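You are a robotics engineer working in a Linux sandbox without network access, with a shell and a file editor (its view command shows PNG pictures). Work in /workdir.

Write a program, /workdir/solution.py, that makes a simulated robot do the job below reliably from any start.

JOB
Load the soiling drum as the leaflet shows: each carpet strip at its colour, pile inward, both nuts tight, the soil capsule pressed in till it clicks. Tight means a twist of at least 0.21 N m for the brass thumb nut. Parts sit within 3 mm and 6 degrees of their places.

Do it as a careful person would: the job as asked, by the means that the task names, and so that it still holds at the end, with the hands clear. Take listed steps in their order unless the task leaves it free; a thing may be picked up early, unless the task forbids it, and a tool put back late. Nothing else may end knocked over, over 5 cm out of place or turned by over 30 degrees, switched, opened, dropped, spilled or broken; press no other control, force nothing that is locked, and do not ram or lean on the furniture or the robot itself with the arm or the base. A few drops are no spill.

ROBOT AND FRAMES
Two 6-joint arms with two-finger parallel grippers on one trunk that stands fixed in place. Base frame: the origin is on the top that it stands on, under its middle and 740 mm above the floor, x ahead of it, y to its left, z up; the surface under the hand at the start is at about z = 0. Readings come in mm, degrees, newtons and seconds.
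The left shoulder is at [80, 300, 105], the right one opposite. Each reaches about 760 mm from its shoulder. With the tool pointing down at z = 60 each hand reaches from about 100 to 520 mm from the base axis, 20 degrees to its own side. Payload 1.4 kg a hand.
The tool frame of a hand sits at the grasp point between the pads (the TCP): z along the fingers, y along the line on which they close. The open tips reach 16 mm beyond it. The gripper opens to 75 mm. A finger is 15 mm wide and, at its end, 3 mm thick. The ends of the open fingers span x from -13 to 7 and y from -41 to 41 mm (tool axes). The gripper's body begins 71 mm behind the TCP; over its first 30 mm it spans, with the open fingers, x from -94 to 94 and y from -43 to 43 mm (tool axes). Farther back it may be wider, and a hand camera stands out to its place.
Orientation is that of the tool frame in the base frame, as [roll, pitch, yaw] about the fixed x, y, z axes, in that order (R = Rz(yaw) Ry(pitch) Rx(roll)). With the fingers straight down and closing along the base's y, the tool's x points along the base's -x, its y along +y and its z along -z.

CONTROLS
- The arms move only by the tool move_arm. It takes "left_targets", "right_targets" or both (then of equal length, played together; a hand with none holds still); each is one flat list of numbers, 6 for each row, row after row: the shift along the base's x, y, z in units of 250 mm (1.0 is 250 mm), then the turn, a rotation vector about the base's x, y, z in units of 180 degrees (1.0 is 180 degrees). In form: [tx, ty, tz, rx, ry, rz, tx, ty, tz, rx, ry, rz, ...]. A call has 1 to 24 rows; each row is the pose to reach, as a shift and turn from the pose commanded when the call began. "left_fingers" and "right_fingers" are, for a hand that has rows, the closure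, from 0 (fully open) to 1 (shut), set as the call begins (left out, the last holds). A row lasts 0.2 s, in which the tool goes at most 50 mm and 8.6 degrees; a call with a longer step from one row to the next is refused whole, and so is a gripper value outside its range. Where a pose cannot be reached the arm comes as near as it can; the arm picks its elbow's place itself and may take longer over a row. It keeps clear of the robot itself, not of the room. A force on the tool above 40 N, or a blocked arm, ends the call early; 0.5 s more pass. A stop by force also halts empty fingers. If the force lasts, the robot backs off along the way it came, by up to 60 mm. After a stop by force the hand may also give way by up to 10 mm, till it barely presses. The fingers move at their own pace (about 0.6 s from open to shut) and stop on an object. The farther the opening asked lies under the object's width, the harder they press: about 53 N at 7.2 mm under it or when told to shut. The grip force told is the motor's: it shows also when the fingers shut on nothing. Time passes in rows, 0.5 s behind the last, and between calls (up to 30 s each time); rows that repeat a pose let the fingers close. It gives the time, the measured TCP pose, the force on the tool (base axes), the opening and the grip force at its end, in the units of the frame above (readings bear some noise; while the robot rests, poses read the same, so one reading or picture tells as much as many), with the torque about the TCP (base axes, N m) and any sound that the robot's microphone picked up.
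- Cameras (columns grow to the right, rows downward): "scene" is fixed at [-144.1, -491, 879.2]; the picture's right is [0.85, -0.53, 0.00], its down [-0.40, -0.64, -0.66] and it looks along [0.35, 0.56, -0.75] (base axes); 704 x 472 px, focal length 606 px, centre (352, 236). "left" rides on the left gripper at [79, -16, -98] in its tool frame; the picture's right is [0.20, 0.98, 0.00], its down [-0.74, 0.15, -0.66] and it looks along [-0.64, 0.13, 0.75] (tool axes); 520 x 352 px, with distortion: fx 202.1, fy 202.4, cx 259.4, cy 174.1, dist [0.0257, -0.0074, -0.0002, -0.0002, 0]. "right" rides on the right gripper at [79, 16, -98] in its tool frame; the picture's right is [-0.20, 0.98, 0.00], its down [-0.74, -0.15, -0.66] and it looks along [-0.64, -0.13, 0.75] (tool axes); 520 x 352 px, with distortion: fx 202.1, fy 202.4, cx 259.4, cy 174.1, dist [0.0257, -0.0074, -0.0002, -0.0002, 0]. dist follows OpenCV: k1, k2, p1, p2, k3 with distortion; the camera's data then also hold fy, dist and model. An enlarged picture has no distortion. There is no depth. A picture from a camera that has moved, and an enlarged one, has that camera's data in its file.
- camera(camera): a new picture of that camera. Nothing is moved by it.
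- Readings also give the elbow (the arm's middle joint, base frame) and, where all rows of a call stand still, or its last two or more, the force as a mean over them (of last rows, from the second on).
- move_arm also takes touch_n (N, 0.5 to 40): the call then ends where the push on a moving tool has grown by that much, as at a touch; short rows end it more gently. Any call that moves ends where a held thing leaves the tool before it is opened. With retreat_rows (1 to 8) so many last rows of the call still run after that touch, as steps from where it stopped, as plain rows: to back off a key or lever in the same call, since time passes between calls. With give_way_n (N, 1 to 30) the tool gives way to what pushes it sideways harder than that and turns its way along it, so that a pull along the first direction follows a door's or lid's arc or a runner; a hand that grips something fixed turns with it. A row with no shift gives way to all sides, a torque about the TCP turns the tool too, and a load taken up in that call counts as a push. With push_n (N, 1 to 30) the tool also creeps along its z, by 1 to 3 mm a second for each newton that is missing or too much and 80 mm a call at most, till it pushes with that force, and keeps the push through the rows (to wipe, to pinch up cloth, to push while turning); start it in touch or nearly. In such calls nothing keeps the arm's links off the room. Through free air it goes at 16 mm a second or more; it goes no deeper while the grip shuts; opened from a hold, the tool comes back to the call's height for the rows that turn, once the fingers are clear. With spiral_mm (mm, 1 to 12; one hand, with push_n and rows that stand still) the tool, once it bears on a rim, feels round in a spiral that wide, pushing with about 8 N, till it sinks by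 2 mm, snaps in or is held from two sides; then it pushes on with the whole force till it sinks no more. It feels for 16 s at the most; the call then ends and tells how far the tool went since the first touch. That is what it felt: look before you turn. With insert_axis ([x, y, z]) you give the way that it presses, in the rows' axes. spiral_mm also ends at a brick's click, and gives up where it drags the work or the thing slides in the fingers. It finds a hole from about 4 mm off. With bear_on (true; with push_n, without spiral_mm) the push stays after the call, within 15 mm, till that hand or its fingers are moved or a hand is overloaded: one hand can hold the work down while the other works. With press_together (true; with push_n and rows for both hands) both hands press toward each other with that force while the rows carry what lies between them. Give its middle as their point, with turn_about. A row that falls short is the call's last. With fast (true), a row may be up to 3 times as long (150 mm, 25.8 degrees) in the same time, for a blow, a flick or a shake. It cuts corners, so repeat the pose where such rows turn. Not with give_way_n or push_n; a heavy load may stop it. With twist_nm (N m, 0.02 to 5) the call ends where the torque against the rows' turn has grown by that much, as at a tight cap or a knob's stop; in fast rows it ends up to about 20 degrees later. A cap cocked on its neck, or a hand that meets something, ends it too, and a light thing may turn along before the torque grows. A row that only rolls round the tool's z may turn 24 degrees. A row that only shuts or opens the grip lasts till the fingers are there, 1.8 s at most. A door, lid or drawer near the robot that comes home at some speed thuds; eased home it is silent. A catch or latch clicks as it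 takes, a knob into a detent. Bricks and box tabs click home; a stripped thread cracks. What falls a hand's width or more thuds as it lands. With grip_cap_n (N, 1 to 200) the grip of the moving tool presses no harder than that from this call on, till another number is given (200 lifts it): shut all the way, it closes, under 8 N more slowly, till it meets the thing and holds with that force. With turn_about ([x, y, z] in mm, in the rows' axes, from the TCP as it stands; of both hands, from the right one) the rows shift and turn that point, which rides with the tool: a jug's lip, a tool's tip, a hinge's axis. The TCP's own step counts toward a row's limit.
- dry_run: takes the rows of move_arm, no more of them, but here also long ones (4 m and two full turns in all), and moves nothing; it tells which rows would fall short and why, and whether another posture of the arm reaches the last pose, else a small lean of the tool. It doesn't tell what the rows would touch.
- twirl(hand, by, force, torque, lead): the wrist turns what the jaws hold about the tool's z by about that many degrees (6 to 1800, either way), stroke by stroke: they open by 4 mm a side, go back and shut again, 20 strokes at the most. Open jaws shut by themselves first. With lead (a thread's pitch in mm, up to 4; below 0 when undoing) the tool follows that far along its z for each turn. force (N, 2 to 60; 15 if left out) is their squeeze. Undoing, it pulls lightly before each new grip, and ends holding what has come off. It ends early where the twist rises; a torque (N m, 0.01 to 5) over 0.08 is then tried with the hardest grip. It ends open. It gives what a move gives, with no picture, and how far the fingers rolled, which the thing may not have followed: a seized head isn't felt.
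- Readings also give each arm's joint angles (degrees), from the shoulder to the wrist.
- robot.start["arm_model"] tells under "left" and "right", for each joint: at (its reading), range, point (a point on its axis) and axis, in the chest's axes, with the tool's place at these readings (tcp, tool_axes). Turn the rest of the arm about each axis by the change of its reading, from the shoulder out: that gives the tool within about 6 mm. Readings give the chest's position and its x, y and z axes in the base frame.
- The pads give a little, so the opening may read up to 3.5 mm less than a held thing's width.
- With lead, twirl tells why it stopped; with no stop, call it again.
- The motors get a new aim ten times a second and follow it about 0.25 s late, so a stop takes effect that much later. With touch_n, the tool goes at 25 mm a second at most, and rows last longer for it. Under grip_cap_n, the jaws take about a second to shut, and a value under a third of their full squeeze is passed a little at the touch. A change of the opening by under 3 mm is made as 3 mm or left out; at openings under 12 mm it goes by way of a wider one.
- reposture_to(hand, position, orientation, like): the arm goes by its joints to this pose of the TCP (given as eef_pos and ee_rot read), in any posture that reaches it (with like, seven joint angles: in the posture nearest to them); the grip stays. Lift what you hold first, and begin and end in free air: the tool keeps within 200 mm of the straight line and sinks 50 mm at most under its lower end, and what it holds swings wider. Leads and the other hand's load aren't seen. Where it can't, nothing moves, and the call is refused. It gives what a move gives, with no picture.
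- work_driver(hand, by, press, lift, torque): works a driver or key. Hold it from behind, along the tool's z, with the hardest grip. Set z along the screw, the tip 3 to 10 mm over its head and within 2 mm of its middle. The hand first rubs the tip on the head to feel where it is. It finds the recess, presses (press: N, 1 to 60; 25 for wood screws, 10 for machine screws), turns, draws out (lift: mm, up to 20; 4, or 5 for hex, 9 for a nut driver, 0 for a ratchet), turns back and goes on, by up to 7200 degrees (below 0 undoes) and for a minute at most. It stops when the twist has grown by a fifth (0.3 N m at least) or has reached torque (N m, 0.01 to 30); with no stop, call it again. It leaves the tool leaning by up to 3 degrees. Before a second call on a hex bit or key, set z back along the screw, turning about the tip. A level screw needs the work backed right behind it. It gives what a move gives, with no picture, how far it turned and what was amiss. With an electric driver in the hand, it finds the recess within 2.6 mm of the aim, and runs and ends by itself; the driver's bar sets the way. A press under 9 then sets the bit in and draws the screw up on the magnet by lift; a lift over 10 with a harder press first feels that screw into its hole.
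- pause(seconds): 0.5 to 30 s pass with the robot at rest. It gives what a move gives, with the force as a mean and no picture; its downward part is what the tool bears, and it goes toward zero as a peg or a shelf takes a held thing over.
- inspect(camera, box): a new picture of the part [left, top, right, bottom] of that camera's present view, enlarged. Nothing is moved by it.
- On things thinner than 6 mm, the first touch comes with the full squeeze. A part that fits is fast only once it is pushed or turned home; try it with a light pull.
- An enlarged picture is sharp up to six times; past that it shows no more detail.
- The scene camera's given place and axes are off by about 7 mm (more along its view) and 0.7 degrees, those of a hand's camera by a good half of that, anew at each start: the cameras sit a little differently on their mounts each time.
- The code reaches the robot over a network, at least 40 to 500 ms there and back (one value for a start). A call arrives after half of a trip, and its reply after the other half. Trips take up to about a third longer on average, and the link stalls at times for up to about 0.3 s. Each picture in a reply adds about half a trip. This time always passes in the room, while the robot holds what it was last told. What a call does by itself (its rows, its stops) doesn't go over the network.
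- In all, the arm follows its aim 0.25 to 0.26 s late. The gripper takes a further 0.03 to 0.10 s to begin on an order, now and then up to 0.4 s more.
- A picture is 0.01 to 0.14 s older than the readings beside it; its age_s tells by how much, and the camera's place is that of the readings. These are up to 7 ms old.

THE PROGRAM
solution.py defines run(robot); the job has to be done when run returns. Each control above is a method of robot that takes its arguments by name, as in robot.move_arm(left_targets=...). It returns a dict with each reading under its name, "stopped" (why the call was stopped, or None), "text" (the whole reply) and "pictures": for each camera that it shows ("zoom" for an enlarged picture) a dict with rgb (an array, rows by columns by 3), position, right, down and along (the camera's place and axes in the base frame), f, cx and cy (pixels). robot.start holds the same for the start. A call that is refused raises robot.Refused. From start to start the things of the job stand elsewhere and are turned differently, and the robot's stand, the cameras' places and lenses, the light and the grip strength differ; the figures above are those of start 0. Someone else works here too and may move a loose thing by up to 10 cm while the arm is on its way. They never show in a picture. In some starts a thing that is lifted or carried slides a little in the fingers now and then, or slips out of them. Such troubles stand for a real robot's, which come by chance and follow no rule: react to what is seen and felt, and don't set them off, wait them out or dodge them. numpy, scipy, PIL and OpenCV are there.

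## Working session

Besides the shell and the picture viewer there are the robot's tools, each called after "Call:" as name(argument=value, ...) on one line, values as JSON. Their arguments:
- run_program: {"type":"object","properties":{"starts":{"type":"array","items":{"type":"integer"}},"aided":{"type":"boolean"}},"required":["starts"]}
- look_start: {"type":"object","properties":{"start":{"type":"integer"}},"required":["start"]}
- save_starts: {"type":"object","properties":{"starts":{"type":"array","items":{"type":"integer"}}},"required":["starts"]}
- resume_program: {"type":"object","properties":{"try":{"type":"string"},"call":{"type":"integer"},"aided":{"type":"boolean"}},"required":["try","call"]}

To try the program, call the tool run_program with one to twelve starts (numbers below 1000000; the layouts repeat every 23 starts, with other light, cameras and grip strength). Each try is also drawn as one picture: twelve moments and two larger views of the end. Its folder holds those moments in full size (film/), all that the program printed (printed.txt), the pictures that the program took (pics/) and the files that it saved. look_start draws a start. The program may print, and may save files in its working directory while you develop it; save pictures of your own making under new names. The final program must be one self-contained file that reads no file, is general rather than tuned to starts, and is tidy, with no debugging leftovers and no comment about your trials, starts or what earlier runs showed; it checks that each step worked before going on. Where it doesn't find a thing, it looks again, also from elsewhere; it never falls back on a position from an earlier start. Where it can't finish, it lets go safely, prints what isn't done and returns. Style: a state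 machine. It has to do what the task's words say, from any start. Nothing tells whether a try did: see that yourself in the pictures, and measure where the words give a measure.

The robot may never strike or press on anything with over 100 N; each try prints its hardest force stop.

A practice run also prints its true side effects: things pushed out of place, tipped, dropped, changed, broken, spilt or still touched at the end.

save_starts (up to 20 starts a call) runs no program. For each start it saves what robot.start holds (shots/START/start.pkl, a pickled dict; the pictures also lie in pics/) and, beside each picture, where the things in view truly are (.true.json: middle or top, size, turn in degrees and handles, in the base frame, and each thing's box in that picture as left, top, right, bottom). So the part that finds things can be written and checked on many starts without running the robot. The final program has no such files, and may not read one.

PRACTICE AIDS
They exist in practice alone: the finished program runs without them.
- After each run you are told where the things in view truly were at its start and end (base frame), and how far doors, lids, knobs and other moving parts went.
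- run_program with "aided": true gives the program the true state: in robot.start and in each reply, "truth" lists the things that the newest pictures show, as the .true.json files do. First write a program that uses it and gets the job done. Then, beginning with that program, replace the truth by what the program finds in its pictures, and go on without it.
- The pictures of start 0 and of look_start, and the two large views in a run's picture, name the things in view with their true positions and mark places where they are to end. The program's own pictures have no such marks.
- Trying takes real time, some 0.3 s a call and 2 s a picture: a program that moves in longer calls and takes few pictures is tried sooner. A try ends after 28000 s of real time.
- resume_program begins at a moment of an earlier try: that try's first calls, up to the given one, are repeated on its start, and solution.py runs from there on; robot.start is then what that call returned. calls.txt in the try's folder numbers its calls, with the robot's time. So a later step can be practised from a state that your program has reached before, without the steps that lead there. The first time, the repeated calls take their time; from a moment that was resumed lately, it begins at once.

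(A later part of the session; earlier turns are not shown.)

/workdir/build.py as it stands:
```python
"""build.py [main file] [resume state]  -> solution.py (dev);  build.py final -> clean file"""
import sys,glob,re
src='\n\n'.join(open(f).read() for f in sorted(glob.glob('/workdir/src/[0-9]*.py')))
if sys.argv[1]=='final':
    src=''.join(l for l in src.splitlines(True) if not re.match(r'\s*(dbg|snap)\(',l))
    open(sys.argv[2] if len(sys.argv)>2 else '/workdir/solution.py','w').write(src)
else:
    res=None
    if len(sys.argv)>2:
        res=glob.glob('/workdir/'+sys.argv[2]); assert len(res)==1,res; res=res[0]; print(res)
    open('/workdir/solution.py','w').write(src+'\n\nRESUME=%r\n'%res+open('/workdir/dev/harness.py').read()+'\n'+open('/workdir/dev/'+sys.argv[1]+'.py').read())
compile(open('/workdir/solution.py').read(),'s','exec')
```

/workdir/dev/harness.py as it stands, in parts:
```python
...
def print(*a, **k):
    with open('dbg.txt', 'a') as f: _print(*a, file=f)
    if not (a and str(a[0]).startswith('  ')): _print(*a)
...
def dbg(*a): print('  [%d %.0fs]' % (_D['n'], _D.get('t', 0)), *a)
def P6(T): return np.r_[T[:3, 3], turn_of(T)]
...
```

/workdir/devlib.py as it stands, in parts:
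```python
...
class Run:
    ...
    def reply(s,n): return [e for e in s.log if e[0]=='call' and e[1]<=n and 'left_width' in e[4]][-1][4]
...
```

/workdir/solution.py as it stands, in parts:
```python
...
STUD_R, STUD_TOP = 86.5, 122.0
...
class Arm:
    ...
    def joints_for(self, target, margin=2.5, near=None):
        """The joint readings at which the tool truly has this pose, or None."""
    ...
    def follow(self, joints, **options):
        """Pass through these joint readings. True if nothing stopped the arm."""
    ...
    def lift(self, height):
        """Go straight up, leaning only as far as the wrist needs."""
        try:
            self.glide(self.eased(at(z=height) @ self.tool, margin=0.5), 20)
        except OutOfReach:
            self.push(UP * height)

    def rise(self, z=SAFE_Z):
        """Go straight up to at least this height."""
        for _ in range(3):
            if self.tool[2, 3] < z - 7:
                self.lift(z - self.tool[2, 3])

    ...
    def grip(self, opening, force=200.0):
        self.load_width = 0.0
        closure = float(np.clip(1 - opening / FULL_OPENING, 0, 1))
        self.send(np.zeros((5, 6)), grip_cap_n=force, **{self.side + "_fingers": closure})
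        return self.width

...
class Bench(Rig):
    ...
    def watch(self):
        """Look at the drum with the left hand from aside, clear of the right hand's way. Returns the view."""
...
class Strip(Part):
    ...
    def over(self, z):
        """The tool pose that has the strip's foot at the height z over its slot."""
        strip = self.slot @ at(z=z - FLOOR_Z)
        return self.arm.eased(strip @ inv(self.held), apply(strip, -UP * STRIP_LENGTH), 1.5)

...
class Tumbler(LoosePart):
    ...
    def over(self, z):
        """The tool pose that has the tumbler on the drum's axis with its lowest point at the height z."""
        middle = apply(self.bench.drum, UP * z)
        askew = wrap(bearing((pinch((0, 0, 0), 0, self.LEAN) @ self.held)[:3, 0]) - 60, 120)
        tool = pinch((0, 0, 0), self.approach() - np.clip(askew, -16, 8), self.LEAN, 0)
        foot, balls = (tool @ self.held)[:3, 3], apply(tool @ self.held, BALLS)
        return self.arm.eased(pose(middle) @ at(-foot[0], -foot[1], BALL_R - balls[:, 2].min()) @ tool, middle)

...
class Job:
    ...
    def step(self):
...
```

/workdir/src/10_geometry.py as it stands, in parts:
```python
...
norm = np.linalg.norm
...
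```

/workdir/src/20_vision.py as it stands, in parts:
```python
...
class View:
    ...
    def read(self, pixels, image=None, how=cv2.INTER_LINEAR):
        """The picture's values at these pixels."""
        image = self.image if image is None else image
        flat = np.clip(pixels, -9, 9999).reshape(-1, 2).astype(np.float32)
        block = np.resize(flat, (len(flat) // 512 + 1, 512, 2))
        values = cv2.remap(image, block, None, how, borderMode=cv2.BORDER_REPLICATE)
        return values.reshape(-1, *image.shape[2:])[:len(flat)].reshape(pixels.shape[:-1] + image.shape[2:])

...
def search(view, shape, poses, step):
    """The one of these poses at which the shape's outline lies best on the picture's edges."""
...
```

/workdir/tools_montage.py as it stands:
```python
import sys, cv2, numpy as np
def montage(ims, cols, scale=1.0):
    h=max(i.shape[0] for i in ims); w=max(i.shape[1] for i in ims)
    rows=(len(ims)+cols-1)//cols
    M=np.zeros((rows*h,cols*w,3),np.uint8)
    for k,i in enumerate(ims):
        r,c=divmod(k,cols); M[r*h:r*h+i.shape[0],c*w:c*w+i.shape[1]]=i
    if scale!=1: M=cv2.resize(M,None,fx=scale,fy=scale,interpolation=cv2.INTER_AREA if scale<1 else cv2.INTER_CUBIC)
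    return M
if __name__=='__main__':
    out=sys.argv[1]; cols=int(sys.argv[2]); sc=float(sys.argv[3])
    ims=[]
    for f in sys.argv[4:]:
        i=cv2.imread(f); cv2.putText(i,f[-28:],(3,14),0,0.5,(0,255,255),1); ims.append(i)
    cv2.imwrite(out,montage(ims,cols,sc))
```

```bash
cd /workdir && cat src/40_arm.py src/50_bench.py
```

```text
# ---------------------------------------------------------------- arms

JOINTS = [0, 1, 3, 4, 5, 6]
FULL_OPENING = 75.0
FINGERTIP = 16.0
SAFE_Z = 160.0


def rodrigues(axis, angles):
    """Rotations about one axis, one for each angle."""
    K = np.cross(np.eye(3), axis)
    a = np.radians(angles)[:, None, None]
    return np.eye(3) + np.sin(a) * K + (1 - np.cos(a)) * (K @ K)


class Chain:
    """An arm's kinematics as the robot tells them."""

    def __init__(self, model, chest):
        self.home = np.array(model["at"])[JOINTS]
        self.limits = np.array(model["range"])[JOINTS]
        self.points = np.array(model["point"])[JOINTS] + chest
        self.axes = unit(np.array(model["axis"])[JOINTS])
        self.tool = pose(np.array(model["tcp"]) + chest, turn_of(np.array(model["tool_axes"]).T))

    def forward(self, q):
        """Tool poses and Jacobians for rows of joint angles."""
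        T = np.tile(np.eye(4), (len(q), 1, 1))
        axes, points = [], []
        for i, (axis, point) in enumerate(zip(self.axes, self.points)):
            axes.append(T[:, :3, :3] @ axis)
            points.append(T[:, :3, :3] @ point + T[:, :3, 3])
            link = np.tile(np.eye(4), (len(q), 1, 1))
            link[:, :3, :3] = rodrigues(axis, q[:, i] - self.home[i])
            link[:, :3, 3] = point - link[:, :3, :3] @ point
            T = T @ link
        T = T @ self.tool
        axes, points = np.stack(axes, 2), np.stack(points, 2)
        return T, np.concatenate([np.radians(np.cross(axes, T[:, :3, 3:] - points, axis=1)), axes], 1)

    def solve(self, target, q, forward=None):
        """Joint angles for a pose, searched from q, or None."""
        for _ in range(30):
            T, J = (a[0] for a in (forward or self.forward)(q[None]))
            error = gap(T, target)
            if np.abs(error).max() < 0.01:
                return q
            step = np.linalg.solve(J.T @ J + 1e-3 * np.eye(6), J.T @ error)
            q = q + step * min(1, 25 / np.abs(step).max())
        return None


class Arm:
    """One arm. Its poses are true ones: the readings corrected by what its camera has seen."""

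    # Spread of the error terms: joint offsets, stand, tool offset, camera turn, sag and play.
    SPREAD = np.r_[[2.0] * 6, [15.0] * 3, [1.2] * 3, [1.2] * 3, [0.5] * 3, [0.3] * 4, [0.15] * 6]

    def __init__(self, rig, side):
        self.rig, self.side = rig, side
        start = rig.reply
        self.chain = Chain(start["arm_model"][side], np.array(start["chest position"]))
        self.root = self.chain.points[0] * (1, 1, 0)
        self.terms = np.zeros(len(self.SPREAD))
        self.sightings = []
        self.fix = np.eye(4)
        self.play = np.zeros(6)
        self.load_width = 0.0
        self.q = self.chain.home
        self.update()
        self.optics = start["pictures"][side]
        self.mount = inv(self.reading) @ View(self.optics).T

    # ---- readings and the error model

    def update(self):
        reply = self.rig.reply
        turn = Rotation.from_euler("xyz", reply[self.side + "_ee_rot"], degrees=True)
        self.reading = pose(reply[self.side + "_eef_pos"], turn.as_rotvec(degrees=True))
        q = np.array(reply[self.side + "_joint angles"])[JOINTS]
        refined = self.chain.solve(self.reading, q)
        q = q if refined is None else refined
        self.play = np.clip(self.play + (q - self.q) / 0.15, -1, 1)
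        self.q = q
        self.width = reply[self.side + "_width"]
        self.force = np.array(reply[self.side + "_wrist_force"])

    def model(self, q, play=0.0, terms=None):
        """True tool poses, and Jacobians, for rows of joint readings."""
        terms = self.terms if terms is None else terms
        J = self.chain.forward(q)[1]
        sag = J[:, 2] * np.r_[0, terms[18:22], 0]
        T = self.chain.forward(q + terms[:6] + sag + terms[22:] * play)[0]
        stand = pose(self.root + terms[6:9], terms[9:12]) @ pose(-self.root)
        return stand @ T @ pose(terms[12:15]), J

    def lens(self, terms=None):
        """The camera's pose in the tool frame."""
        turn = (self.terms if terms is None else terms)[15:18]
        return pose((6, 0, 5), turn) @ pose((-6, 0, -5)) @ self.mount

    @property
    def foot(self):
        return self.root + self.terms[6:9] * (1, 1, 0)

    @property
    def tool(self):
        return self.fix @ self.model(self.q[None], self.play)[0][0]

    @property
    def camera(self):
        return self.tool @ self.lens()

    def sighted(self, camera, learn):
        """Take the camera's true pose, as found from the drum, for this posture."""
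        if learn and all(np.abs(self.q - q).max() > 3 for q, _, _ in self.sightings):
            self.sightings.append((self.q, self.play, camera))
            self.calibrate()
        self.fix = camera @ inv(self.model(self.q[None], self.play)[0][0] @ self.lens())

    def calibrate(self):
        q, play, cameras = (np.array(a) for a in zip(*self.sightings))
        focus = inv(self.mount) @ at(z=50)

        def misfit(terms):
            off = inv(cameras @ focus) @ self.model(q, play, terms)[0] @ self.lens(terms) @ focus
            turn = Rotation.from_matrix(off[:, :3, :3]).as_rotvec(degrees=True)
            error = np.c_[off[:, :3, 3] / 0.4, turn / 0.2]
            return np.r_[(error / (1 + (error / 4) ** 2) ** 0.25).ravel(), terms / self.SPREAD]

        self.terms = least_squares(misfit, self.terms, x_scale=self.SPREAD, max_nfev=8).x

    # ---- planning

    def joints_for(self, target, margin=2.5, near=None):
        """The joint readings at which the tool truly has this pose, or None."""
        if near is None:
            near = self.chain.home.copy()
            azimuth = bearing(target[:3, 3] - self.foot)
            near[0] += azimuth * self.chain.axes[0, 2]
            near[5] += wrap(bearing(-target[:3, 0]) - azimuth) * np.sign(self.chain.axes[5, 2])
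        q = self.chain.solve(inv(self.fix) @ target, near, self.model)
        low, high = self.chain.limits.T
        return q if q is not None and (q > low + margin).all() and (q < high - margin).all() else None

    def reaches(self, *targets, margin=2.5):
        return all(self.joints_for(T, margin) is not None for T in targets)

    def azimuth(self, point):
        return bearing(np.asarray(point) - self.foot)

    def leaned(self, point, yaw, lean):
        """The pose at point with the fingers down, turned by yaw, leaning away from the shoulder."""
        return pose(point, -lean * heading(self.azimuth(point) + 90)) @ rz(yaw) @ FINGERS_DOWN

    def station(self, inward, radius, z, lean):
        """A pose at this radius from the foot, swung toward the other arm by inward."""
        yaw = -inward * np.sign(self.foot[1])
        return self.leaned(self.foot + radius * heading(yaw) + UP * z, yaw, lean)

    def eased(self, T, pivot=None, margin=3.0):
        """T with as little extra lean, about the pivot, as the wrist needs."""
        pivot = T[:3, 3] if pivot is None else pivot
        for lean in [*range(8), *range(8, 61, 3)]:
            leaning = pose(pivot, -lean * heading(self.azimuth(pivot) + 90)) @ pose(-pivot) @ T
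            if self.reaches(leaning, margin=margin):
                return leaning
        raise OutOfReach("a place is out of the %s arm's reach" % self.side)

    def raised(self, T, z):
        return self.eased(at(z=z - T[2, 3]) @ T)

    def drawn_in(self, radius):
        """The tool's pose, brought in to this distance from the foot."""
        out = (self.tool[:3, 3] - self.foot) * (1, 1, 0)
        return self.eased(pose(unit(out) * min(0, radius - norm(out))) @ self.tool)

    def comes_down_to(self, T):
        """Whether the tool can come straight down to this pose, keeping its lean for the last part."""
        if not self.reaches(T, at(z=18) @ T, margin=3):
            return False
        try:
            return all(tilt_of(self.raised(T, z)) < 60 for z in (T[2, 3] + 55, SAFE_Z + 10))
        except OutOfReach:
            return False

    def keeps_clear(self, T):
        """Whether the robot lets this arm come near its own body as far as this pose needs, and a little more."""
        goals = [self.joints_for(P, 0.0) for P in (self.raised(T, SAFE_Z), at(z=20) @ T, T)]
        if any(q is None for q in goals):
            return False
        path = list(self.chain.forward(np.vstack([np.linspace(self.q, goals[0], 5), goals[1:]]))[0])
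        path += [at(x, y, -5) @ path[-1] for x, y in grid((-4, 4), (-4, 4))]
        text = self.rig.ask("dry_run", **self.targets([gap(self.reading, P) for P in path[1:]]))["text"]
        short = re.search(r"short: row ([\d, ]+)", text)
        return short is None or max(map(int, re.findall(r"\d+", short[1]))) < 5

    # ---- moving

    def targets(self, rows):
        return {self.side + "_targets": (np.asarray(rows, float) / ([250.0] * 3 + [180.0] * 3)).ravel().tolist()}

    def send(self, rows, **options):
        """Play rows of shifts and turns, counted from the present command."""
        reply = self.rig.call("move_arm", **self.targets(rows), **options)
        if self.load_width and (self.width < self.load_width or "left the tool" in (reply["stopped"] or "")):
            self.load_width = 0.0
            raise Trouble("it slipped out of the hand")
        return reply

    def push(self, step):
        """Move the command on by this step, wherever the hand is held up. True if nothing stopped the arm."""
        shares = np.linspace(0, 1, int(norm(step) / 20) + 3)[1:]
        return not self.send([np.r_[step * share, 0, 0, 0] for share in [*shares, 1]])["stopped"]

    def follow(self, joints, **options):
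        """Pass through these joint readings. True if nothing stopped the arm."""
        path = self.chain.forward(np.array(joints))[0]
        origin = self.chain.forward(self.q[None])[0][0]
        for first in range(0, len(path), 23):
            part = path[first:first + 23]
            if self.send([gap(origin, T) for T in [*part, part[-1]]], **options)["stopped"]:
                return False
            origin = part[-1]
        return True

    def travel(self, *targets, stride=38.0):
        """Swing by the joints through these poses."""
        joints, q = [], self.q
        for target in targets:
            goal = self.joints_for(target, 0.0)
            if goal is None:
                raise OutOfReach("a pose is out of the %s arm's reach" % self.side)
            fine = np.linspace(q, goal, 41)
            path = self.chain.forward(fine)[0]
            steps = np.array([gap(a, b) for a, b in zip(path, path[1:])])
            pace = np.maximum(norm(steps[:, :3], axis=1) / stride, norm(steps[:, 3:], axis=1) / 7.5).max()
            joints += list(np.linspace(q, goal, int(pace * 40) + 2)[1:])
            q = goal
        far = norm(gap(self.tool, targets[-1])[:3]) > 100
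        if not self.follow(joints) or norm(gap(self.tool, targets[-1])[:3]) > 30:
            raise Trouble("the %s arm was stopped on its way" % self.side)
        if far:
            self.fix = np.eye(4)

    def glide(self, target, stride=15.0, **options):
        """Go to a pose in a straight line. True if nothing stopped the arm."""
        now = self.fix @ self.model(self.q[None])[0][0]
        step = gap(self.tool, target)
        count = int(max(norm(step[:3]) / stride, norm(step[3:]) / 5)) + 1
        joints = [self.q]
        for i in range(1, count + 1):
            joints.append(self.joints_for(nudged(now, step * i / count), -1.0, joints[-1]))
            if joints[-1] is None:
                raise OutOfReach("a line is out of the %s arm's reach" % self.side)
        return self.follow(joints[1:], **options)

    def settle(self, target, within=1.0, tries=4):
        """Glide to a pose and take out what friction leaves. Returns how far the command ran ahead of the hand."""
        start, asked = self.tool, np.zeros(6)
        for i in range(tries):
            error = gap(self.tool, target)
            if norm(error[:3]) < within and norm(error[3:]) < 0.6 * within:
                break
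            step = error * (0.75 if i else 1.0)
            asked += step
            if not self.glide(nudged(self.tool, step)):
                raise Trouble("the %s hand met something" % self.side)
        return asked - gap(start, self.tool)

    def lower(self, target, stride=5.0, touch=8.0):
        """Go down to a pose, ready to meet something. Returns how far the hand stays above it."""
        for attempt in range(4):
            before = self.tool[2, 3]
            # The joints' friction can pass for a touch, but then the hand gets further at the next attempt.
            if self.glide(target, stride, touch_n=touch) or (attempt and before - self.tool[2, 3] < 2):
                break
            if self.tool[2, 3] - target[2, 3] < 2:
                break
        return self.tool[2, 3] - target[2, 3]

    def lift(self, height):
        """Go straight up, leaning only as far as the wrist needs."""
        try:
            self.glide(self.eased(at(z=height) @ self.tool, margin=0.5), 20)
        except OutOfReach:
            self.push(UP * height)

    def rise(self, z=SAFE_Z):
        """Go straight up to at least this height."""
        for _ in range(3):
            if self.tool[2, 3] < z - 7:
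                self.lift(z - self.tool[2, 3])

    def stir(self, radius, press):
        """Bear down by press and circle ever wider, so that what is held finds its hole."""
        rows = [np.r_[radius * (0.35 + 0.65 * k / 21) * heading(48 * k) - UP * press, 0, 0, 0] for k in range(22)]
        self.send(rows + [(0, 0, -press, 0, 0, 0)] * 2)

    def shift(self, step, **options):
        return self.glide(nudged(self.tool, np.r_[step, 0, 0, 0]), **options)

    def roll(self, angle, stride=22.0, **options):
        """Turn about the tool's z, clockwise seen from behind. Returns how far the hand turned."""
        count, before = int(abs(angle) / stride) + 1, self.reading
        steps = [*range(1, count + 1), count]
        self.send([np.r_[0, 0, 0, before[:3, 2] * angle * i / count] for i in steps], **options)
        return wrap(bearing((inv(before) @ self.reading)[:3, 0]) - angle / 2) + angle / 2

    def grip(self, opening, force=200.0):
        self.load_width = 0.0
        closure = float(np.clip(1 - opening / FULL_OPENING, 0, 1))
        self.send(np.zeros((5, 6)), grip_cap_n=force, **{self.side + "_fingers": closure})
        return self.width

    # ---- looking

    def look(self, points=None, most=4.0):
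        """A picture of the hand's camera, enlarged round these points if there are any."""
        plain = View(self.optics, self.camera)
        if points is not None:
            pixels = np.clip(plain.project(points), 0, plain.size)
            low, high = pixels.min(0), pixels.max(0)
            zoom = min(most, (plain.size / (high - low + 1)).min())
            if zoom > 1.2:
                half = plain.size / zoom / 2
                middle = np.clip((low + high) / 2, half, plain.size - half)
                box = np.round(np.r_[middle - half, middle + half]).astype(int).tolist()
                return View(self.rig.ask("inspect", camera=self.side, box=box)["pictures"]["zoom"], plain.T)
        return View(self.rig.ask("camera", camera=self.side)["pictures"][self.side], plain.T)

    def find_fingers(self):
        """Measure where the camera sits from the outline of the fingertips. True if they were seen."""
        sights = []
        for opening in (20, FULL_OPENING):
            shape = finger_shape(self.grip(opening))
            view = self.look(apply(self.tool, grid((6,), (-60, 60), (-25, 20))))
            view.T = self.mount
            sights.append((view, shape))
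        start = search(*sights[0], around(np.eye(4), 1.5, 9, 9, 9), 1.5)
        fit = Fit(sights, np.eye(4), (5, 5, 5, 0.5, 0.5, 0.5), (3, 2, 1, 0.5, 0.3), start)
        dbg('fingers', self.side, P6(fit.T), fit.share)
        if fit.share > 0.7:
            self.mount = inv(fit.T) @ self.mount
        return fit.share > 0.7


class Rig:
    """The robot: its calls and its arms."""

    def __init__(self, robot):
        self.robot = robot
        self.reply = robot.start
        self.left, self.right = Arm(self, "left"), Arm(self, "right")

    def ask(self, name, **arguments):
        try:
            return getattr(self.robot, name)(**arguments)
        except self.robot.Refused as refusal:
            raise Trouble("%s was refused: %s" % (name, refusal))

    def call(self, name, **arguments):
        self.reply = self.ask(name, **arguments)
        self.left.update()
        self.right.update()
        return self.reply
# ---------------------------------------------------------------- the bench

# Viewpoints: swing toward the other arm, radius, height, lean.
SCANS = [(45, 180, 190, 16), (5, 180, 190, 16), (80, 180, 190, 16), (-35, 180, 190, 16),
         (60, 140, 150, 5), (10, 140, 150, 5), (-35, 260, 200, 22), (20, 280, 200, 22), (60, 280, 200, 22)]
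PARKED = (-20, 180, 200, 20)

# Postures over the drum that calibrate an arm: roll, distance short of the middle, height, lean.
POSTURES = {"left": [(0, 20, 190, 12), (-70, 0, 180, 10), (30, -50, 165, 8), (80, 0, 175, 8), (0, 80, 160, 10)],
            "right": [(0, 110, 180, 20), (-50, 40, 160, 22), (50, 40, 160, 22), (0, 30, 160, 24)]}


# Corners of a finger in the tool frame: x, its thickness there, z.
GRIPPER = [(6, 4, 16), (-8, 4, 16), (6, 13, -24), (-36, 13, -26), (-62, 16, -39), (6, 20, -60), (-94, 20, -65)]


class Bench(Rig):
    """The robot with what it knows of the drum."""

    def __init__(self, robot):
        super().__init__(robot)
        self.drum = None
        self.rack = None
        self.landmarks = {"drum": (np.eye(4), drum_shape)}

    def shape(self, eye):
        """The drum's outline with that of the parts that sit on it."""
        return np.vstack([placed(T, shape(apply(inv(T), eye))) for T, shape in self.landmarks.values()])

    def park(self, arm):
        arm.rise()
        target = arm.eased(arm.station(*PARKED))
        if norm(gap(arm.tool, target)[:3]) > 40:
            arm.travel(target)

    def other(self, arm):
        return self.right if arm is self.left else self.left

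    def take_over(self, arm):
        """Get the other arm out of this one's way."""
        self.park(self.other(arm))

    def clearance(self, arm, T, opening):
        """How far the gripper at T stays from the drum, the rack, the mast and the arms' feet."""
        points = [(x, way * (opening / 2 + thick), z) for way in (-1, 1) for x, thick, z in GRIPPER]
        points = apply(T, np.vstack([points, arm.mount[:3, 3] + grid((-14, 14), (-14, 14), (-14, 14))]))
        mast = np.mean([a.foot - a.root for a in (self.left, self.right)], 0)
        posts = [(self.drum[:3, 3], FLANGE_R + 2, 135), (mast, 55, 60), (mast, 30, 400),
                 (arm.foot, 60, 170), (self.other(arm).foot, 85, 400)]
        posts += [(apply(self.rack @ place, (0, 0, 0)), 45, 35) for places in RACK.values() for place in places]
        return min(np.maximum(norm(points[:, :2] - middle[:2], axis=1) - radius, points[:, 2] - top).min()
                   for middle, radius, top in posts)

    def scan(self, arm, toward=None):
        """Pictures from one viewpoint after another, beginning with those that face this point."""
        stations = [arm.eased(arm.station(*station)) for station in SCANS]
        if toward is not None:
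            stations.sort(key=lambda T: norm(apply(T, (0, 0, 250))[:2] - toward[:2]))
        arm.rise()
        for station in stations:
            arm.travel(station)
            yield arm.look()

    def find_fingers(self, arm):
        for inward in (60, 20, 85):
            arm.travel(arm.station(inward, 170, 150, 5))
            if arm.find_fingers():
                return self.park(arm)
        raise Trouble("the %s fingers are not seen clearly" % arm.side)

    def spot_drum(self, arm, view):
        """Correct the arm's pose roughly by the drum's marks. True if they are in this view."""
        T = find_drum(view)
        if T is None:
            return False
        dbg('found', arm.side, P6(T))
        if self.drum is None:
            self.drum = at(z=-T[2, 3]) @ upright(T)
        T = max((T @ rz(a) for a in (0, 120, 240)), key=lambda T: T[:3, 0] @ self.drum[:3, 0])
        arm.sighted(self.drum @ inv(T) @ view.T, False)
        return True

    def find_drum(self):
        if not any(self.spot_drum(self.left, view) for view in self.scan(self.left)):
            raise Trouble("the drum is not found")

    def fit_drum(self, view, wide):
        """The better of two fits: from where the drum should be, and from the best place round that."""
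        poses = around(self.drum, 4, 40, 40, 20, span(4, 4)) if wide else around(self.drum, 3, 9, 9, 9)
        fits = [Fit([(view, self.shape)], self.drum, (20, 20, 20, 4, 4, 4), (6, 4, 3, 2, 1.5, 0.8, 0.5), start)
                for start in (self.drum, search(view, self.shape, poses, 4 if wide else 3))]
        return max(fits, key=lambda fit: fit.hits)

    def sight_drum(self, arm, learn=False):
        """Look at the drum and correct the arm's pose by it. Returns the view."""
        expected = [self.drum]
        for wide in (False, True):
            view = arm.look(apply(self.drum, spokes(12) * (FLANGE_R + (40 if wide else 10)) + UP * FLANGE_Z))
            fit = self.fit_drum(view, wide)
            off = min(norm(gap(T @ at(z=FLANGE_Z), fit.T @ at(z=FLANGE_Z))) for T in expected)
            expected.append(fit.T)
            dbg('drum', arm.side, gap(self.drum, fit.T), fit.hits, round(fit.share, 2))
            if fit.hits > 70 and fit.share > (0.3 if off < 3.5 else 0.5):
                view.T = self.drum @ inv(fit.T) @ view.T
                arm.sighted(view.T, learn)
                return view
        raise Trouble("the drum is not seen clearly")

    def glance(self, arm, learn=False):
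        """Correct the arm's pose by the drum if enough of that is in view."""
        with contextlib.suppress(Trouble):
            self.sight_drum(arm, learn)

    def overview(self):
        """Look down into the drum with the left hand. Returns the view."""
        arm, middle = self.left, self.drum[:3, 3]
        self.take_over(arm)
        arm.rise()
        yaw = arm.azimuth(middle)
        arm.travel(arm.eased(arm.leaned(middle + 25 * heading(yaw) + UP * SAFE_Z, yaw, 0)))
        return self.sight_drum(arm)

    def watch(self):
        """Look at the drum with the left hand from aside, clear of the right hand's way. Returns the view."""
        arm, middle = self.left, self.drum[:3, 3]
        yaw = arm.azimuth(middle) - 25
        target = arm.eased(pinch(middle - 130 * heading(yaw) + UP * 240, yaw, 30, 0))
        if norm(gap(arm.tool, target)[:3]) > 15:
            arm.rise()
            arm.travel(target)
            arm.grip(FULL_OPENING)
        return self.sight_drum(arm)

    def calibrate(self, arm):
        middle = self.drum[:3, 3]
        azimuth = arm.azimuth(middle)
        views = []
        for roll, back, z, lean in POSTURES[arm.side]:
            arm.travel(arm.eased(arm.leaned(middle - back * heading(azimuth) + UP * z, azimuth + roll, lean)))
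            if not views:
                self.spot_drum(arm, arm.look())
            views.append(self.sight_drum(arm, True))
        dbg(arm.terms)
        return views

    def find_studs(self, views):
        """The marks repeat after a third of a turn; the studs tell which way the drum stands."""
        fits = [Fit([(view, studs_shape) for view in views], self.drum @ rz(a), [0.3] * 6, (1.5, 1))
                for a in (0, 120, 240)]
        dbg('studs', [fit.hits for fit in fits])
        self.drum = self.drum @ rz(120 * np.argmax([fit.hits for fit in fits]))

    def find_rack(self):
        for view in self.scan(self.left):
            rack = find_rack(view)
            if rack is not None:
                self.rack = upright(rack)
                return
        raise Trouble("the strips are not found")
```

```bash
cd /workdir && sed -n '259,263p' runs/048_start165/calls.txt | cut -c1-260; ls runs/048_start165 | grep -v "^ov_\|^state_" ; for d in runs/03[0-8]_*; do grep -v "^ *\[\|^real\|^truly\|^start" $d/printed.txt 2>/dev/null | sed "s|^|$(basename $d): |" | cut -c1-120 | head -3; done | head -70
```

```text
259 363.4 s move_arm
260 364.4 s move_arm
261 366.5 s move_arm
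262 367.5 s pause
263 369.3 s move_arm
calls.txt
dbg.txt
film
film.png
log.pkl
pics
printed.txt
solution.py
032_start111: seal ring, check: it is not in its place
032_start111: seal ring, check: it is not in its place
032_start111: seal ring, check: it is not in its place
033_start111: seal ring, check: it is not in its place
035_start115: lid, pick: it is no longer where it was
035_start116: thumb nut 2, pick: the fingers met something
035_start118: tumbler, pick: it is no longer where it was
035_start118: tumbler, pick: it is no longer where it was
035_start118: thumb nut 2, pick: it is no longer where it was
035_start119: red strip 1, place: the left arm was stopped on its way
035_start119: red strip 1, check: it is not in its place
035_start119: red strip 1, find: it is not in the rack
035_start123: cream strip 3, place: it sticks in its slot
035_start123: lid, pick: it is no longer where it was
035_start130: thumb nut 2, check: it is not in its place
035_start130: thumb nut 2, pick: it is no longer where it was
035_start130: thumb nut 2, find: it is not found
036_start134: soil capsule, secure: it is not pressed home
036_start135: seal ring, pick: it is no longer where it was
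036_start136: red strip 2, place: it sticks in its slot
036_start138: seal ring, pick: it is no longer where it was
036_start141: lid, pick: it is no longer where it was
037_start148: lid, pick: it is no longer where it was
037_start149: seal ring, pick: it is no longer where it was
037_start153: seal ring, pick: it is no longer where it was
038_start156: red strip 3, place: it sticks in its slot
038_start160: seal ring, pick: it is no longer where it was
038_start160: thumb nut 2, place: it is not seen in the hand
038_start160: thumb nut 2, check: it is not in its place
038_start164: cream strip 3, place: the drum is not seen clearly
038_start164: cream strip 3, place: the drum is not seen clearly
038_start164: cream strip 3, place: the drum is not seen clearly
038_start165: cream strip 2, check: it is not in its place
038_start165: tumbler, check: it lies off the drum's middle
038_start165: tumbler, check: it lies off the drum's middle
038_start166: thumb nut 2, pick: it is no longer where it was
038_start167: lid, pick: it is no longer where it was
038_start169: seal ring, pick: it is no longer where it was
```

```bash
cd /workdir && cat > v/slips.py <<'E'
from devlib import *
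for name,n in (('048_start165',261),('048_start313',270),('048_start18',331),('035_start119',138)):
    r=Run(name)
    for k in range(n-3,n+1):
        rep=r.reply(k)
        s='right' if name.endswith('start18') else 'left'
        print(name,k,rep.get('t'),rep.get(s+'_eef_pos'),rep.get(s+'_width'),rep.get('heard'),(rep.get('stopped') or '')[:40])
E
python3 -c "exec(open('v/slips.py').read())"; cat src/30_things.py | head -120
```

```text
048_start165 258 361.6 [376.7, 480.9, 18.8] 33.6 None 
048_start165 259 363.4 [376.6, 481.3, 18.8] 8.3 None 
048_start165 260 364.4 [372.7, 479.5, 28.6] 8.3 None 
048_start165 261 366.5 [376.9, 481.7, 107.0] 0.0 None stopped in row 5 (left hand): the held t
048_start313 267 380.1 [414.4, 454.0, 19.6] 34.2 None 
048_start313 268 381.9 [413.8, 453.8, 19.7] 8.3 None 
048_start313 269 382.9 [414.3, 453.4, 32.8] 8.3 None 
048_start313 270 384.3 [416.3, 453.1, 107.8] 0.0 None stopped in row 5 (left hand): the held t
048_start18 328 512.6 [364.4, -144.9, 36.5] 35.2 None 
048_start18 329 514.3 [364.5, -144.9, 36.6] 35.2 None 
048_start18 330 514.3 [364.5, -144.9, 36.6] 35.2 None 
048_start18 331 516.2 [372.9, -141.3, 118.8] 0.0 None stopped in row 4 (right hand): the held 
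035_start119 135 246.2 [405.0, 375.8, 90.8] 9.8 None 
035_start119 136 247.9 [406.1, 375.7, 135.0] 9.6 None 
035_start119 137 249.7 [406.7, 375.9, 178.1] 9.6 None 
035_start119 138 252.3 [381.4, 277.6, 218.2] 0.0 thud stopped in row 7 (left hand): the held t
# ---------------------------------------------------------------- the parts' shapes

FLANGE_Z, FLANGE_R, MARK_R = 78.0, 98.0, 85.6
FLOOR_Z, SLOT_R, GUIDE_Z, COLLAR_R, COLLAR_Z = 6.0, 55.3, 77.0, 65.7, 81.5
STUD_R, STUD_TOP = 86.5, 122.0
STRIP_LENGTH, RACK_Z = 86.0, 91.0
TUMBLER_Z, CORE_R, BALL_R = 19.3, 16.0, 9.1
BALLS = np.array([UP * TUMBLER_Z + 14.5 * heading(60 * k) + UP * 10.25 * (-1) ** k for k in range(6)])
RING_INNER, RING_OUTER, RING_HEIGHT = 69.5, 79.0, 16.0
LID_R, LID_TOP, KNOB_R, KNOB_TOP = 97.8, 8.5, 18.0, 33.2
LID_Z = FLANGE_Z + RING_HEIGHT
NUT_R, KNURL_Z, NUT_HEIGHT = 14.0, 7.8, 20.0
HEAD_R, HEAD_HEIGHT, SHANK_R, CAPSULE_LENGTH, HOLDER_Z = 13.15, 20.0, 8.9, 60.0, 64.0
RACK = {colour: [at(x, y, RACK_Z) for x in (46, 0, -46)] for colour, y in (("cream", 90), ("red", 0))}


def finger_shape(opening):
    def shape(eye):
        parts = []
        for way in (-1, 1):
            def point(thickness, z):
                return 6, way * (opening / 2 + thickness), z
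            parts += [line(point(3.4, 12), point(7.1, -9), (0, -way, 0), DARK, 14),
                      line(point(8.5, -14), point(12.6, -24), (0, -way, 0), DARK, 8),
                      line(point(1.5, 15.6), point(2.1, 15.6), -UP, DARK, 4)]
        return np.vstack(parts)
    return shape


def drum_outline():
    """The flange's rim and marks, the collar, the walls' and guides' tops. The x axis points at a cream mark."""
    parts = [circle(FLANGE_R, FLANGE_Z, ANY, 72), circle(COLLAR_R, COLLAR_Z, PALE, 48, hollow=True)]
    for k in range(6):
        colour = RED if k % 2 else YELLOW
        edges = [line((61.6, -15, 0), (61.6, 15, 0), (-1, 0, 0), BLUE, 6)]
        for way in (-1, 1):
            edges += [line((MARK_R + 5 * way, -14.5, 0), (MARK_R + 5 * way, 14.5, 0), (-way, 0, 0), colour, 10),
                      line((MARK_R - 3, 17 * way, 0), (MARK_R + 3, 17 * way, 0), (0, -way, 0), colour, 4),
                      line((50.2, 23 * way, -1.5), (50.2, 26.5 * way, -1.5), (1, 0, 0), PALE, 2),
                      line((54.5, 29.6 * way, 0), (56.3, 29.6 * way, 0), (0, -way, 0), PALE, 2)]
        parts.append(placed(rz(60 * k) @ at(z=FLANGE_Z), np.vstack(edges)))
    return np.vstack(parts)


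DRUM_OUTLINE = drum_outline()


def drum_shape(eye):
    return DRUM_OUTLINE


def ringed_drum_shape(eye):
    """The drum, less what the seal ring hides."""
    points = DRUM_OUTLINE[:, :3]
    shares = np.linspace(0, RING_HEIGHT, 5)[:, None, None] / (eye[2] - FLANGE_Z)
    return DRUM_OUTLINE[norm((points + shares * (eye - points))[..., :2], axis=-1).min(0) > RING_OUTER + 2]


def stud_shape(eye):
    stud = cylinder(eye, 3.0, FLANGE_Z + 6, STUD_TOP - 1, ANY, 8, sides=10)
    return stud[stud[:, 2] > FLANGE_Z + 6]


def stud_tip_shape(eye):
    """What stands out of the lid."""
    stud = cylinder(eye, 2.9, LID_Z + LID_TOP, STUD_TOP - 1.1, ANY, 16, sides=8)
    return np.vstack([stud[stud[:, 2] > LID_Z + LID_TOP], circle(1.95, STUD_TOP, ANY, 12)])


def studs_shape(eye):
    return np.vstack([placed(at(0, y), stud_shape(eye - (0, y, 0))) for y in (-STUD_R, STUD_R)])


def strip_edge_shape(eye):
    """A strip seen edge on. Its origin is the middle of the backing's top, x points the way the pile faces."""
    near = np.sign(eye[1])
    parts = [line((-1, 25 * near, -STRIP_LENGTH), (1, 25 * near, -STRIP_LENGTH), UP, WARM, 10),
             line((3, 19 * near, 3 - STRIP_LENGTH), (7, 19 * near, 3 - STRIP_LENGTH), UP, WARM, 3),
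             line((3, -19.5 * near, -2.5), (7, -19.5 * near, -2.5), -UP, WARM, 4),
             line((-1.5, 23 * near, 0), (-1.5, 9 * near, 0), (1, 0, 0), WARM, 5)]
    for x in (-1.5, 1.5):
        parts.append(line((x, 25 * near, 1 - STRIP_LENGTH), (x, 25 * near, -3), (-x, 0, 0), WARM, 14))
    if eye[0] > 0:
        parts.append(line((-1, -25 * near, 0), (1, -25 * near, 0), -UP, WARM, 6))
    else:
        parts += [line((-1.5, 22 * near, -STRIP_LENGTH), (-1.5, -22 * near, -STRIP_LENGTH), (1, 0, 0), WARM, 8),
                  line((9, 19 * near, 6 - STRIP_LENGTH), (9, 19 * near, -6), (-1, 0, 0), WARM, 8)]
    return np.vstack(parts)


def strip_top_shape(eye):
    parts = []
    for way in (-1, 1):
        parts.append(line((-1, 25 * way, 0), (1, 25 * way, 0), (0, -way, 0), WARM, 4))
    z = 0 if eye[0] > 0 else FLANGE_Z - FLOOR_Z - STRIP_LENGTH
    return np.vstack(parts + [line((-1.5, -20, z), (-1.5, 20, z), (1, 0, 0), WARM, 10)])


def strip_face_shape(eye):
    """The upper part of a strip, seen from before or behind."""
    far = -1.5 * np.sign(eye[0])
    parts = [line((far, -23, 0), (far, 23, 0), (-far, 0, 0), WARM, 12)]
    for way in (-1, 1):
        x = far if eye[1] * way > 25 else -far
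        parts.append(line((x, 25 * way, -2), (x, 25 * way, -30), (0, -way, 0), TAN, 8))
    return np.vstack(parts)


def pile_colour(view, T):
    """The colour of the pile of the strip at T, or None."""
    red, green, blue = np.median(view.read(view.project(apply(T, grid((3, 5, 7), span(16, 2), (-2,))))), 0)
    if red < 1.25 * blue:
        return None
    return "red" if red - green > 1.8 * (green - blue) else "cream"


def rack_outline():
    """The six strips' backings and the red piles. The rack's x axis points the way the piles face."""
    parts = []
    for colour, places in RACK.items():
```

View /workdir/runs/035_start119/film.png

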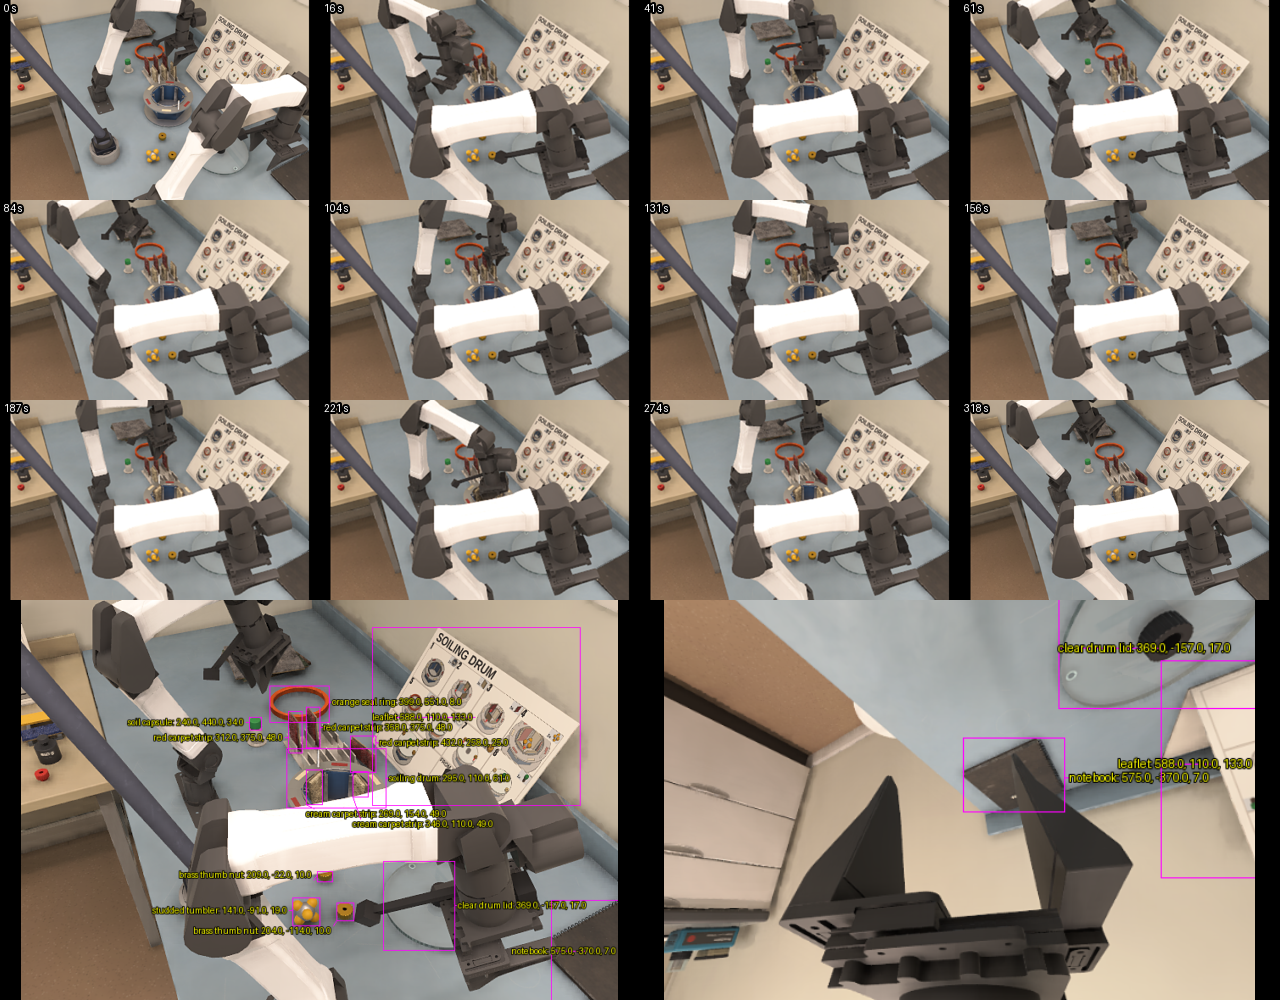

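```bash
cd /workdir && cat > v/slides.py <<'E'
import re,glob,numpy as np
for f in sorted(glob.glob('runs/03[567]_*/dbg.txt')+glob.glob('runs/048_*/dbg.txt')):
    part='';ev=[]
    for l in open(f):
        m=re.search(r'== (\w+) (.*)',l)
        if m: part=m[2].strip()
        m=re.search(r'\[(\d+) \d+s\] held (?:left |right )?\[([^\]]*)\]',l)
        if m:
            v=np.array(m[2].split(),float)
            lim=(4.5,4) if 'lid' in part else (3.5,4)
            if 'capsule' in part or 'nut' in part: lim=(3.5,5)
            if np.linalg.norm(v[:3])>lim[0]+1 or np.abs(v[3:]).max()>lim[1]: ev.append('%s@%s %.0fmm %.0fdeg'%(part[:12],m[1],np.linalg.norm(v[:3]),np.abs(v[3:]).max()))
        if 'stopped: ' in l and 'left the tool' in l: ev.append('OUT '+part)
    if ev: print(f.split('/')[1],ev)
E
python3 v/slides.py | cut -c1-250
```

```text
035_start115 ['seal ring@252 6mm 3deg']
035_start116 ['seal ring@264 6mm 0deg']
035_start118 ['seal ring@281 6mm 0deg']
035_start119 ['OUT red strip 1']
035_start120 ['cream strip @60 5mm 1deg']
035_start121 ['seal ring@257 5mm 1deg']
035_start122 ['red strip 1@142 6mm 1deg']
035_start123 ['cream strip @115 6mm 6deg', 'red strip 3@211 3mm 10deg']
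035_start124 ['red strip 2@166 1mm 7deg', 'seal ring@270 5mm 0deg']
036_start134 ['cream strip @89 5mm 1deg']
036_start135 ['tumbler@254 2mm 6deg']
036_start136 ['red strip 2@163 6mm 5deg']
036_start138 ['seal ring@278 6mm 0deg']
036_start139 ['seal ring@263 5mm 0deg']
036_start140 ['cream strip @58 5mm 1deg']
036_start141 ['seal ring@266 7mm 0deg']
036_start142 ['cream strip @62 5mm 0deg', 'red strip 1@142 5mm 0deg', 'lid@318 1mm 5deg']
036_start143 ['cream strip @113 6mm 1deg']
037_start147 ['seal ring@253 6mm 0deg']
037_start153 ['seal ring@321 5mm 0deg']
037_start161 ['red strip 1@136 5mm 1deg']
037_start163 ['cream strip @85 5mm 0deg', 'tumbler@231 5mm 1deg']
048_start156 ['cream strip @59 5mm 0deg']
048_start164 ['seal ring@254 6mm 0deg']
048_start165 ['OUT seal ring']
048_start170 ['seal ring@268 6mm 0deg']
048_start171 ['cream strip @61 5mm 1deg']
048_start172 ['cream strip @86 5mm 1deg']
048_start18 ['cream strip @60 6mm 0deg', 'OUT lid']
048_start3 ['tumbler@229 5mm 1deg', 'seal ring@306 7mm 0deg']
048_start313 ['red strip 1@146 5mm 1deg', 'OUT seal ring']
```

```bash
cd /workdir && cat dev/harness.py | head -70; cat > dev/drop.py <<'E'
def main(job):
    import random
    rnd=random.Random(int(abs(job.bench.reply['left_eef_pos'][2]*100+job.bench.reply['right_eef_pos'][2]*1000)))
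    todo={'tumbler','seal ring','lid','thumb nut 2'}
    while job.state!='end':
        if job.state=='place' and job.part.name in todo:
            p=job.part; arm=p.arm; todo.remove(p.name)
            if p.name=='lid': job.bench.watch()
            if rnd.random()<0.4:
                share=-1; arm.lift(rnd.uniform(30,90))
            else:
                arm.rise(p.carry_z)
                goal=p.over(STUD_TOP+25); q=arm.joints_for(goal,0.0)
                share=rnd.uniform(0,0.35)
                arm.follow(list(np.linspace(arm.q,arm.q+(q-arm.q)*share,12)[1:]))
            print('DROP',p.name,round(share,2),P6(p.carried)[:3].round())
            arm.grip(min(75,arm.width+25)); arm.grip(0)
            job.state='recover'
        if job.state=='find' and job.part.name=='soil capsule':
            job.parts=[]; job.state='stop'
        job.step()
E
python3 build.py drop && tail -30 solution.py | head -5
```

```text
# ---- dev harness
import pickle as _pk, io as _io, os as _os, time as _tm, types as _ty, traceback as _tb
np.set_printoptions(precision=2, suppress=True, linewidth=200)
_D = dict(n=0, log=[], ov=0, overlays=True)
_print = print
def print(*a, **k):
    with open('dbg.txt', 'a') as f: _print(*a, file=f)
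    if not (a and str(a[0]).startswith('  ')): _print(*a)
class _Proxy:
    def __init__(s, r): s._r = r; s.start = r.start; s.Refused = r.Refused
    def __getattr__(s, name):
        f = getattr(s._r, name)
        def g(**kw):
            try:
                out = f(**kw)
            except s.Refused as e:
                print('   [%d] REFUSED' % _D['n'], name, e); raise
            _D['n'] += 1
            if 't' in out: _D['t'] = out['t']
            if 'truth' in out: _D['truth'] = out['truth']
            _D['log'].append(('call', _D['n'], name, kw, {k: v for k, v in out.items() if k != 'pictures'}))
            for p in out.get('pictures', {}).values(): p['n'] = _D['n']
            if out.get('stopped'): print('   [%d] stopped:' % _D['n'], out['stopped'])
            if name in ('twirl',): print('   [%d]' % _D['n'], {k: v for k, v in out.items() if k not in _D['keys']})
            else:
                for k in out:
                    if k not in _D['keys'] and name not in ('camera', 'inspect'): print('   [%d] %s: %s' % (_D['n'], k, out[k]))
            return out
        return g
def dbg(*a): print('  [%d %.0fs]' % (_D['n'], _D.get('t', 0)), *a)
def P6(T): return np.r_[T[:3, 3], turn_of(T)]
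_vi = View.__init__
def _vinit(s, picture, T=None):
    _vi(s, picture, T); s.n = picture.get('n', 0)
    if s.n: _D['log'].append(('view', s.n, s.T.copy(), {k: v for k, v in picture.items() if k != 'rgb'}))
View.__init__ = _vinit
_fi = Fit.__init__
def _finit(s, sights, guess, *a, **k):
    _fi(s, sights, guess, *a, **k)
    _D['log'].append(('fit', _D['n'], [v.n for v, _ in sights], guess, s.T, s.hits, s.share))
    if _D['overlays']:
        v, shape = sights[-1]
        im = np.clip(v.image, 0, 255).astype(np.uint8)[..., ::-1].copy()
        for T, col in ((guess, (255, 0, 255)), (s.T, (0, 255, 0))):
            for u in v.project(placed(T, shape(apply(inv(T), v.eye)))[:, :3]):
                if np.abs(u).max() < 2000: cv2.circle(im, tuple(int(x) for x in np.round(u * 16)), 12, col, -1, cv2.LINE_AA, 4)
        cv2.putText(im, '%d %.2f' % (s.hits, s.share), (3, 345), 0, 0.5, (0, 255, 255), 1)
        _D['ov'] += 1
        cv2.imwrite('ov_%04d_%04d.jpg' % (v.n, _D['ov']), im, [1, 88])
Fit.__init__ = _finit
class _PK(_pk.Pickler):
    def persistent_id(s, o):
        if isinstance(o, _Proxy): return 'robot'
        if isinstance(o, (type, _ty.FunctionType)) and globals().get(o.__name__) is o: return 'g:' + o.__name__
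class _UP(_pk.Unpickler):
    def persistent_load(s, i): return _D['robot'] if i == 'robot' else globals()[i[2:]]
def snap(job, tag=''):
    with open('state_%04d_%s.pkl' % (_D['n'], tag), 'wb') as f: _PK(f).dump((job, _D['n'], _D['keys']))
_run = run
def run(robot):
    r = _D['robot'] = _Proxy(robot); _D['keys'] = set(robot.start) | {'left_mean force', 'right_mean force', "left joints allow a turn about the tool's z of", "right joints allow a turn about the tool's z of", 'stopped', 'text', 'pictures', 'truth'}
    if 'truth' in robot.start: _D['truth'] = robot.start['truth']
    t0 = _tm.time()
    try:
        if RESUME:
            job, _D['n'], _D['keys'] = _UP(open(RESUME, 'rb')).load()
        else:
            job = Job(r)
        main(job)
    except Exception:
        else:
            job = Job(r)
        main(job)
    except Exception:
        print(_tb.format_exc())
```

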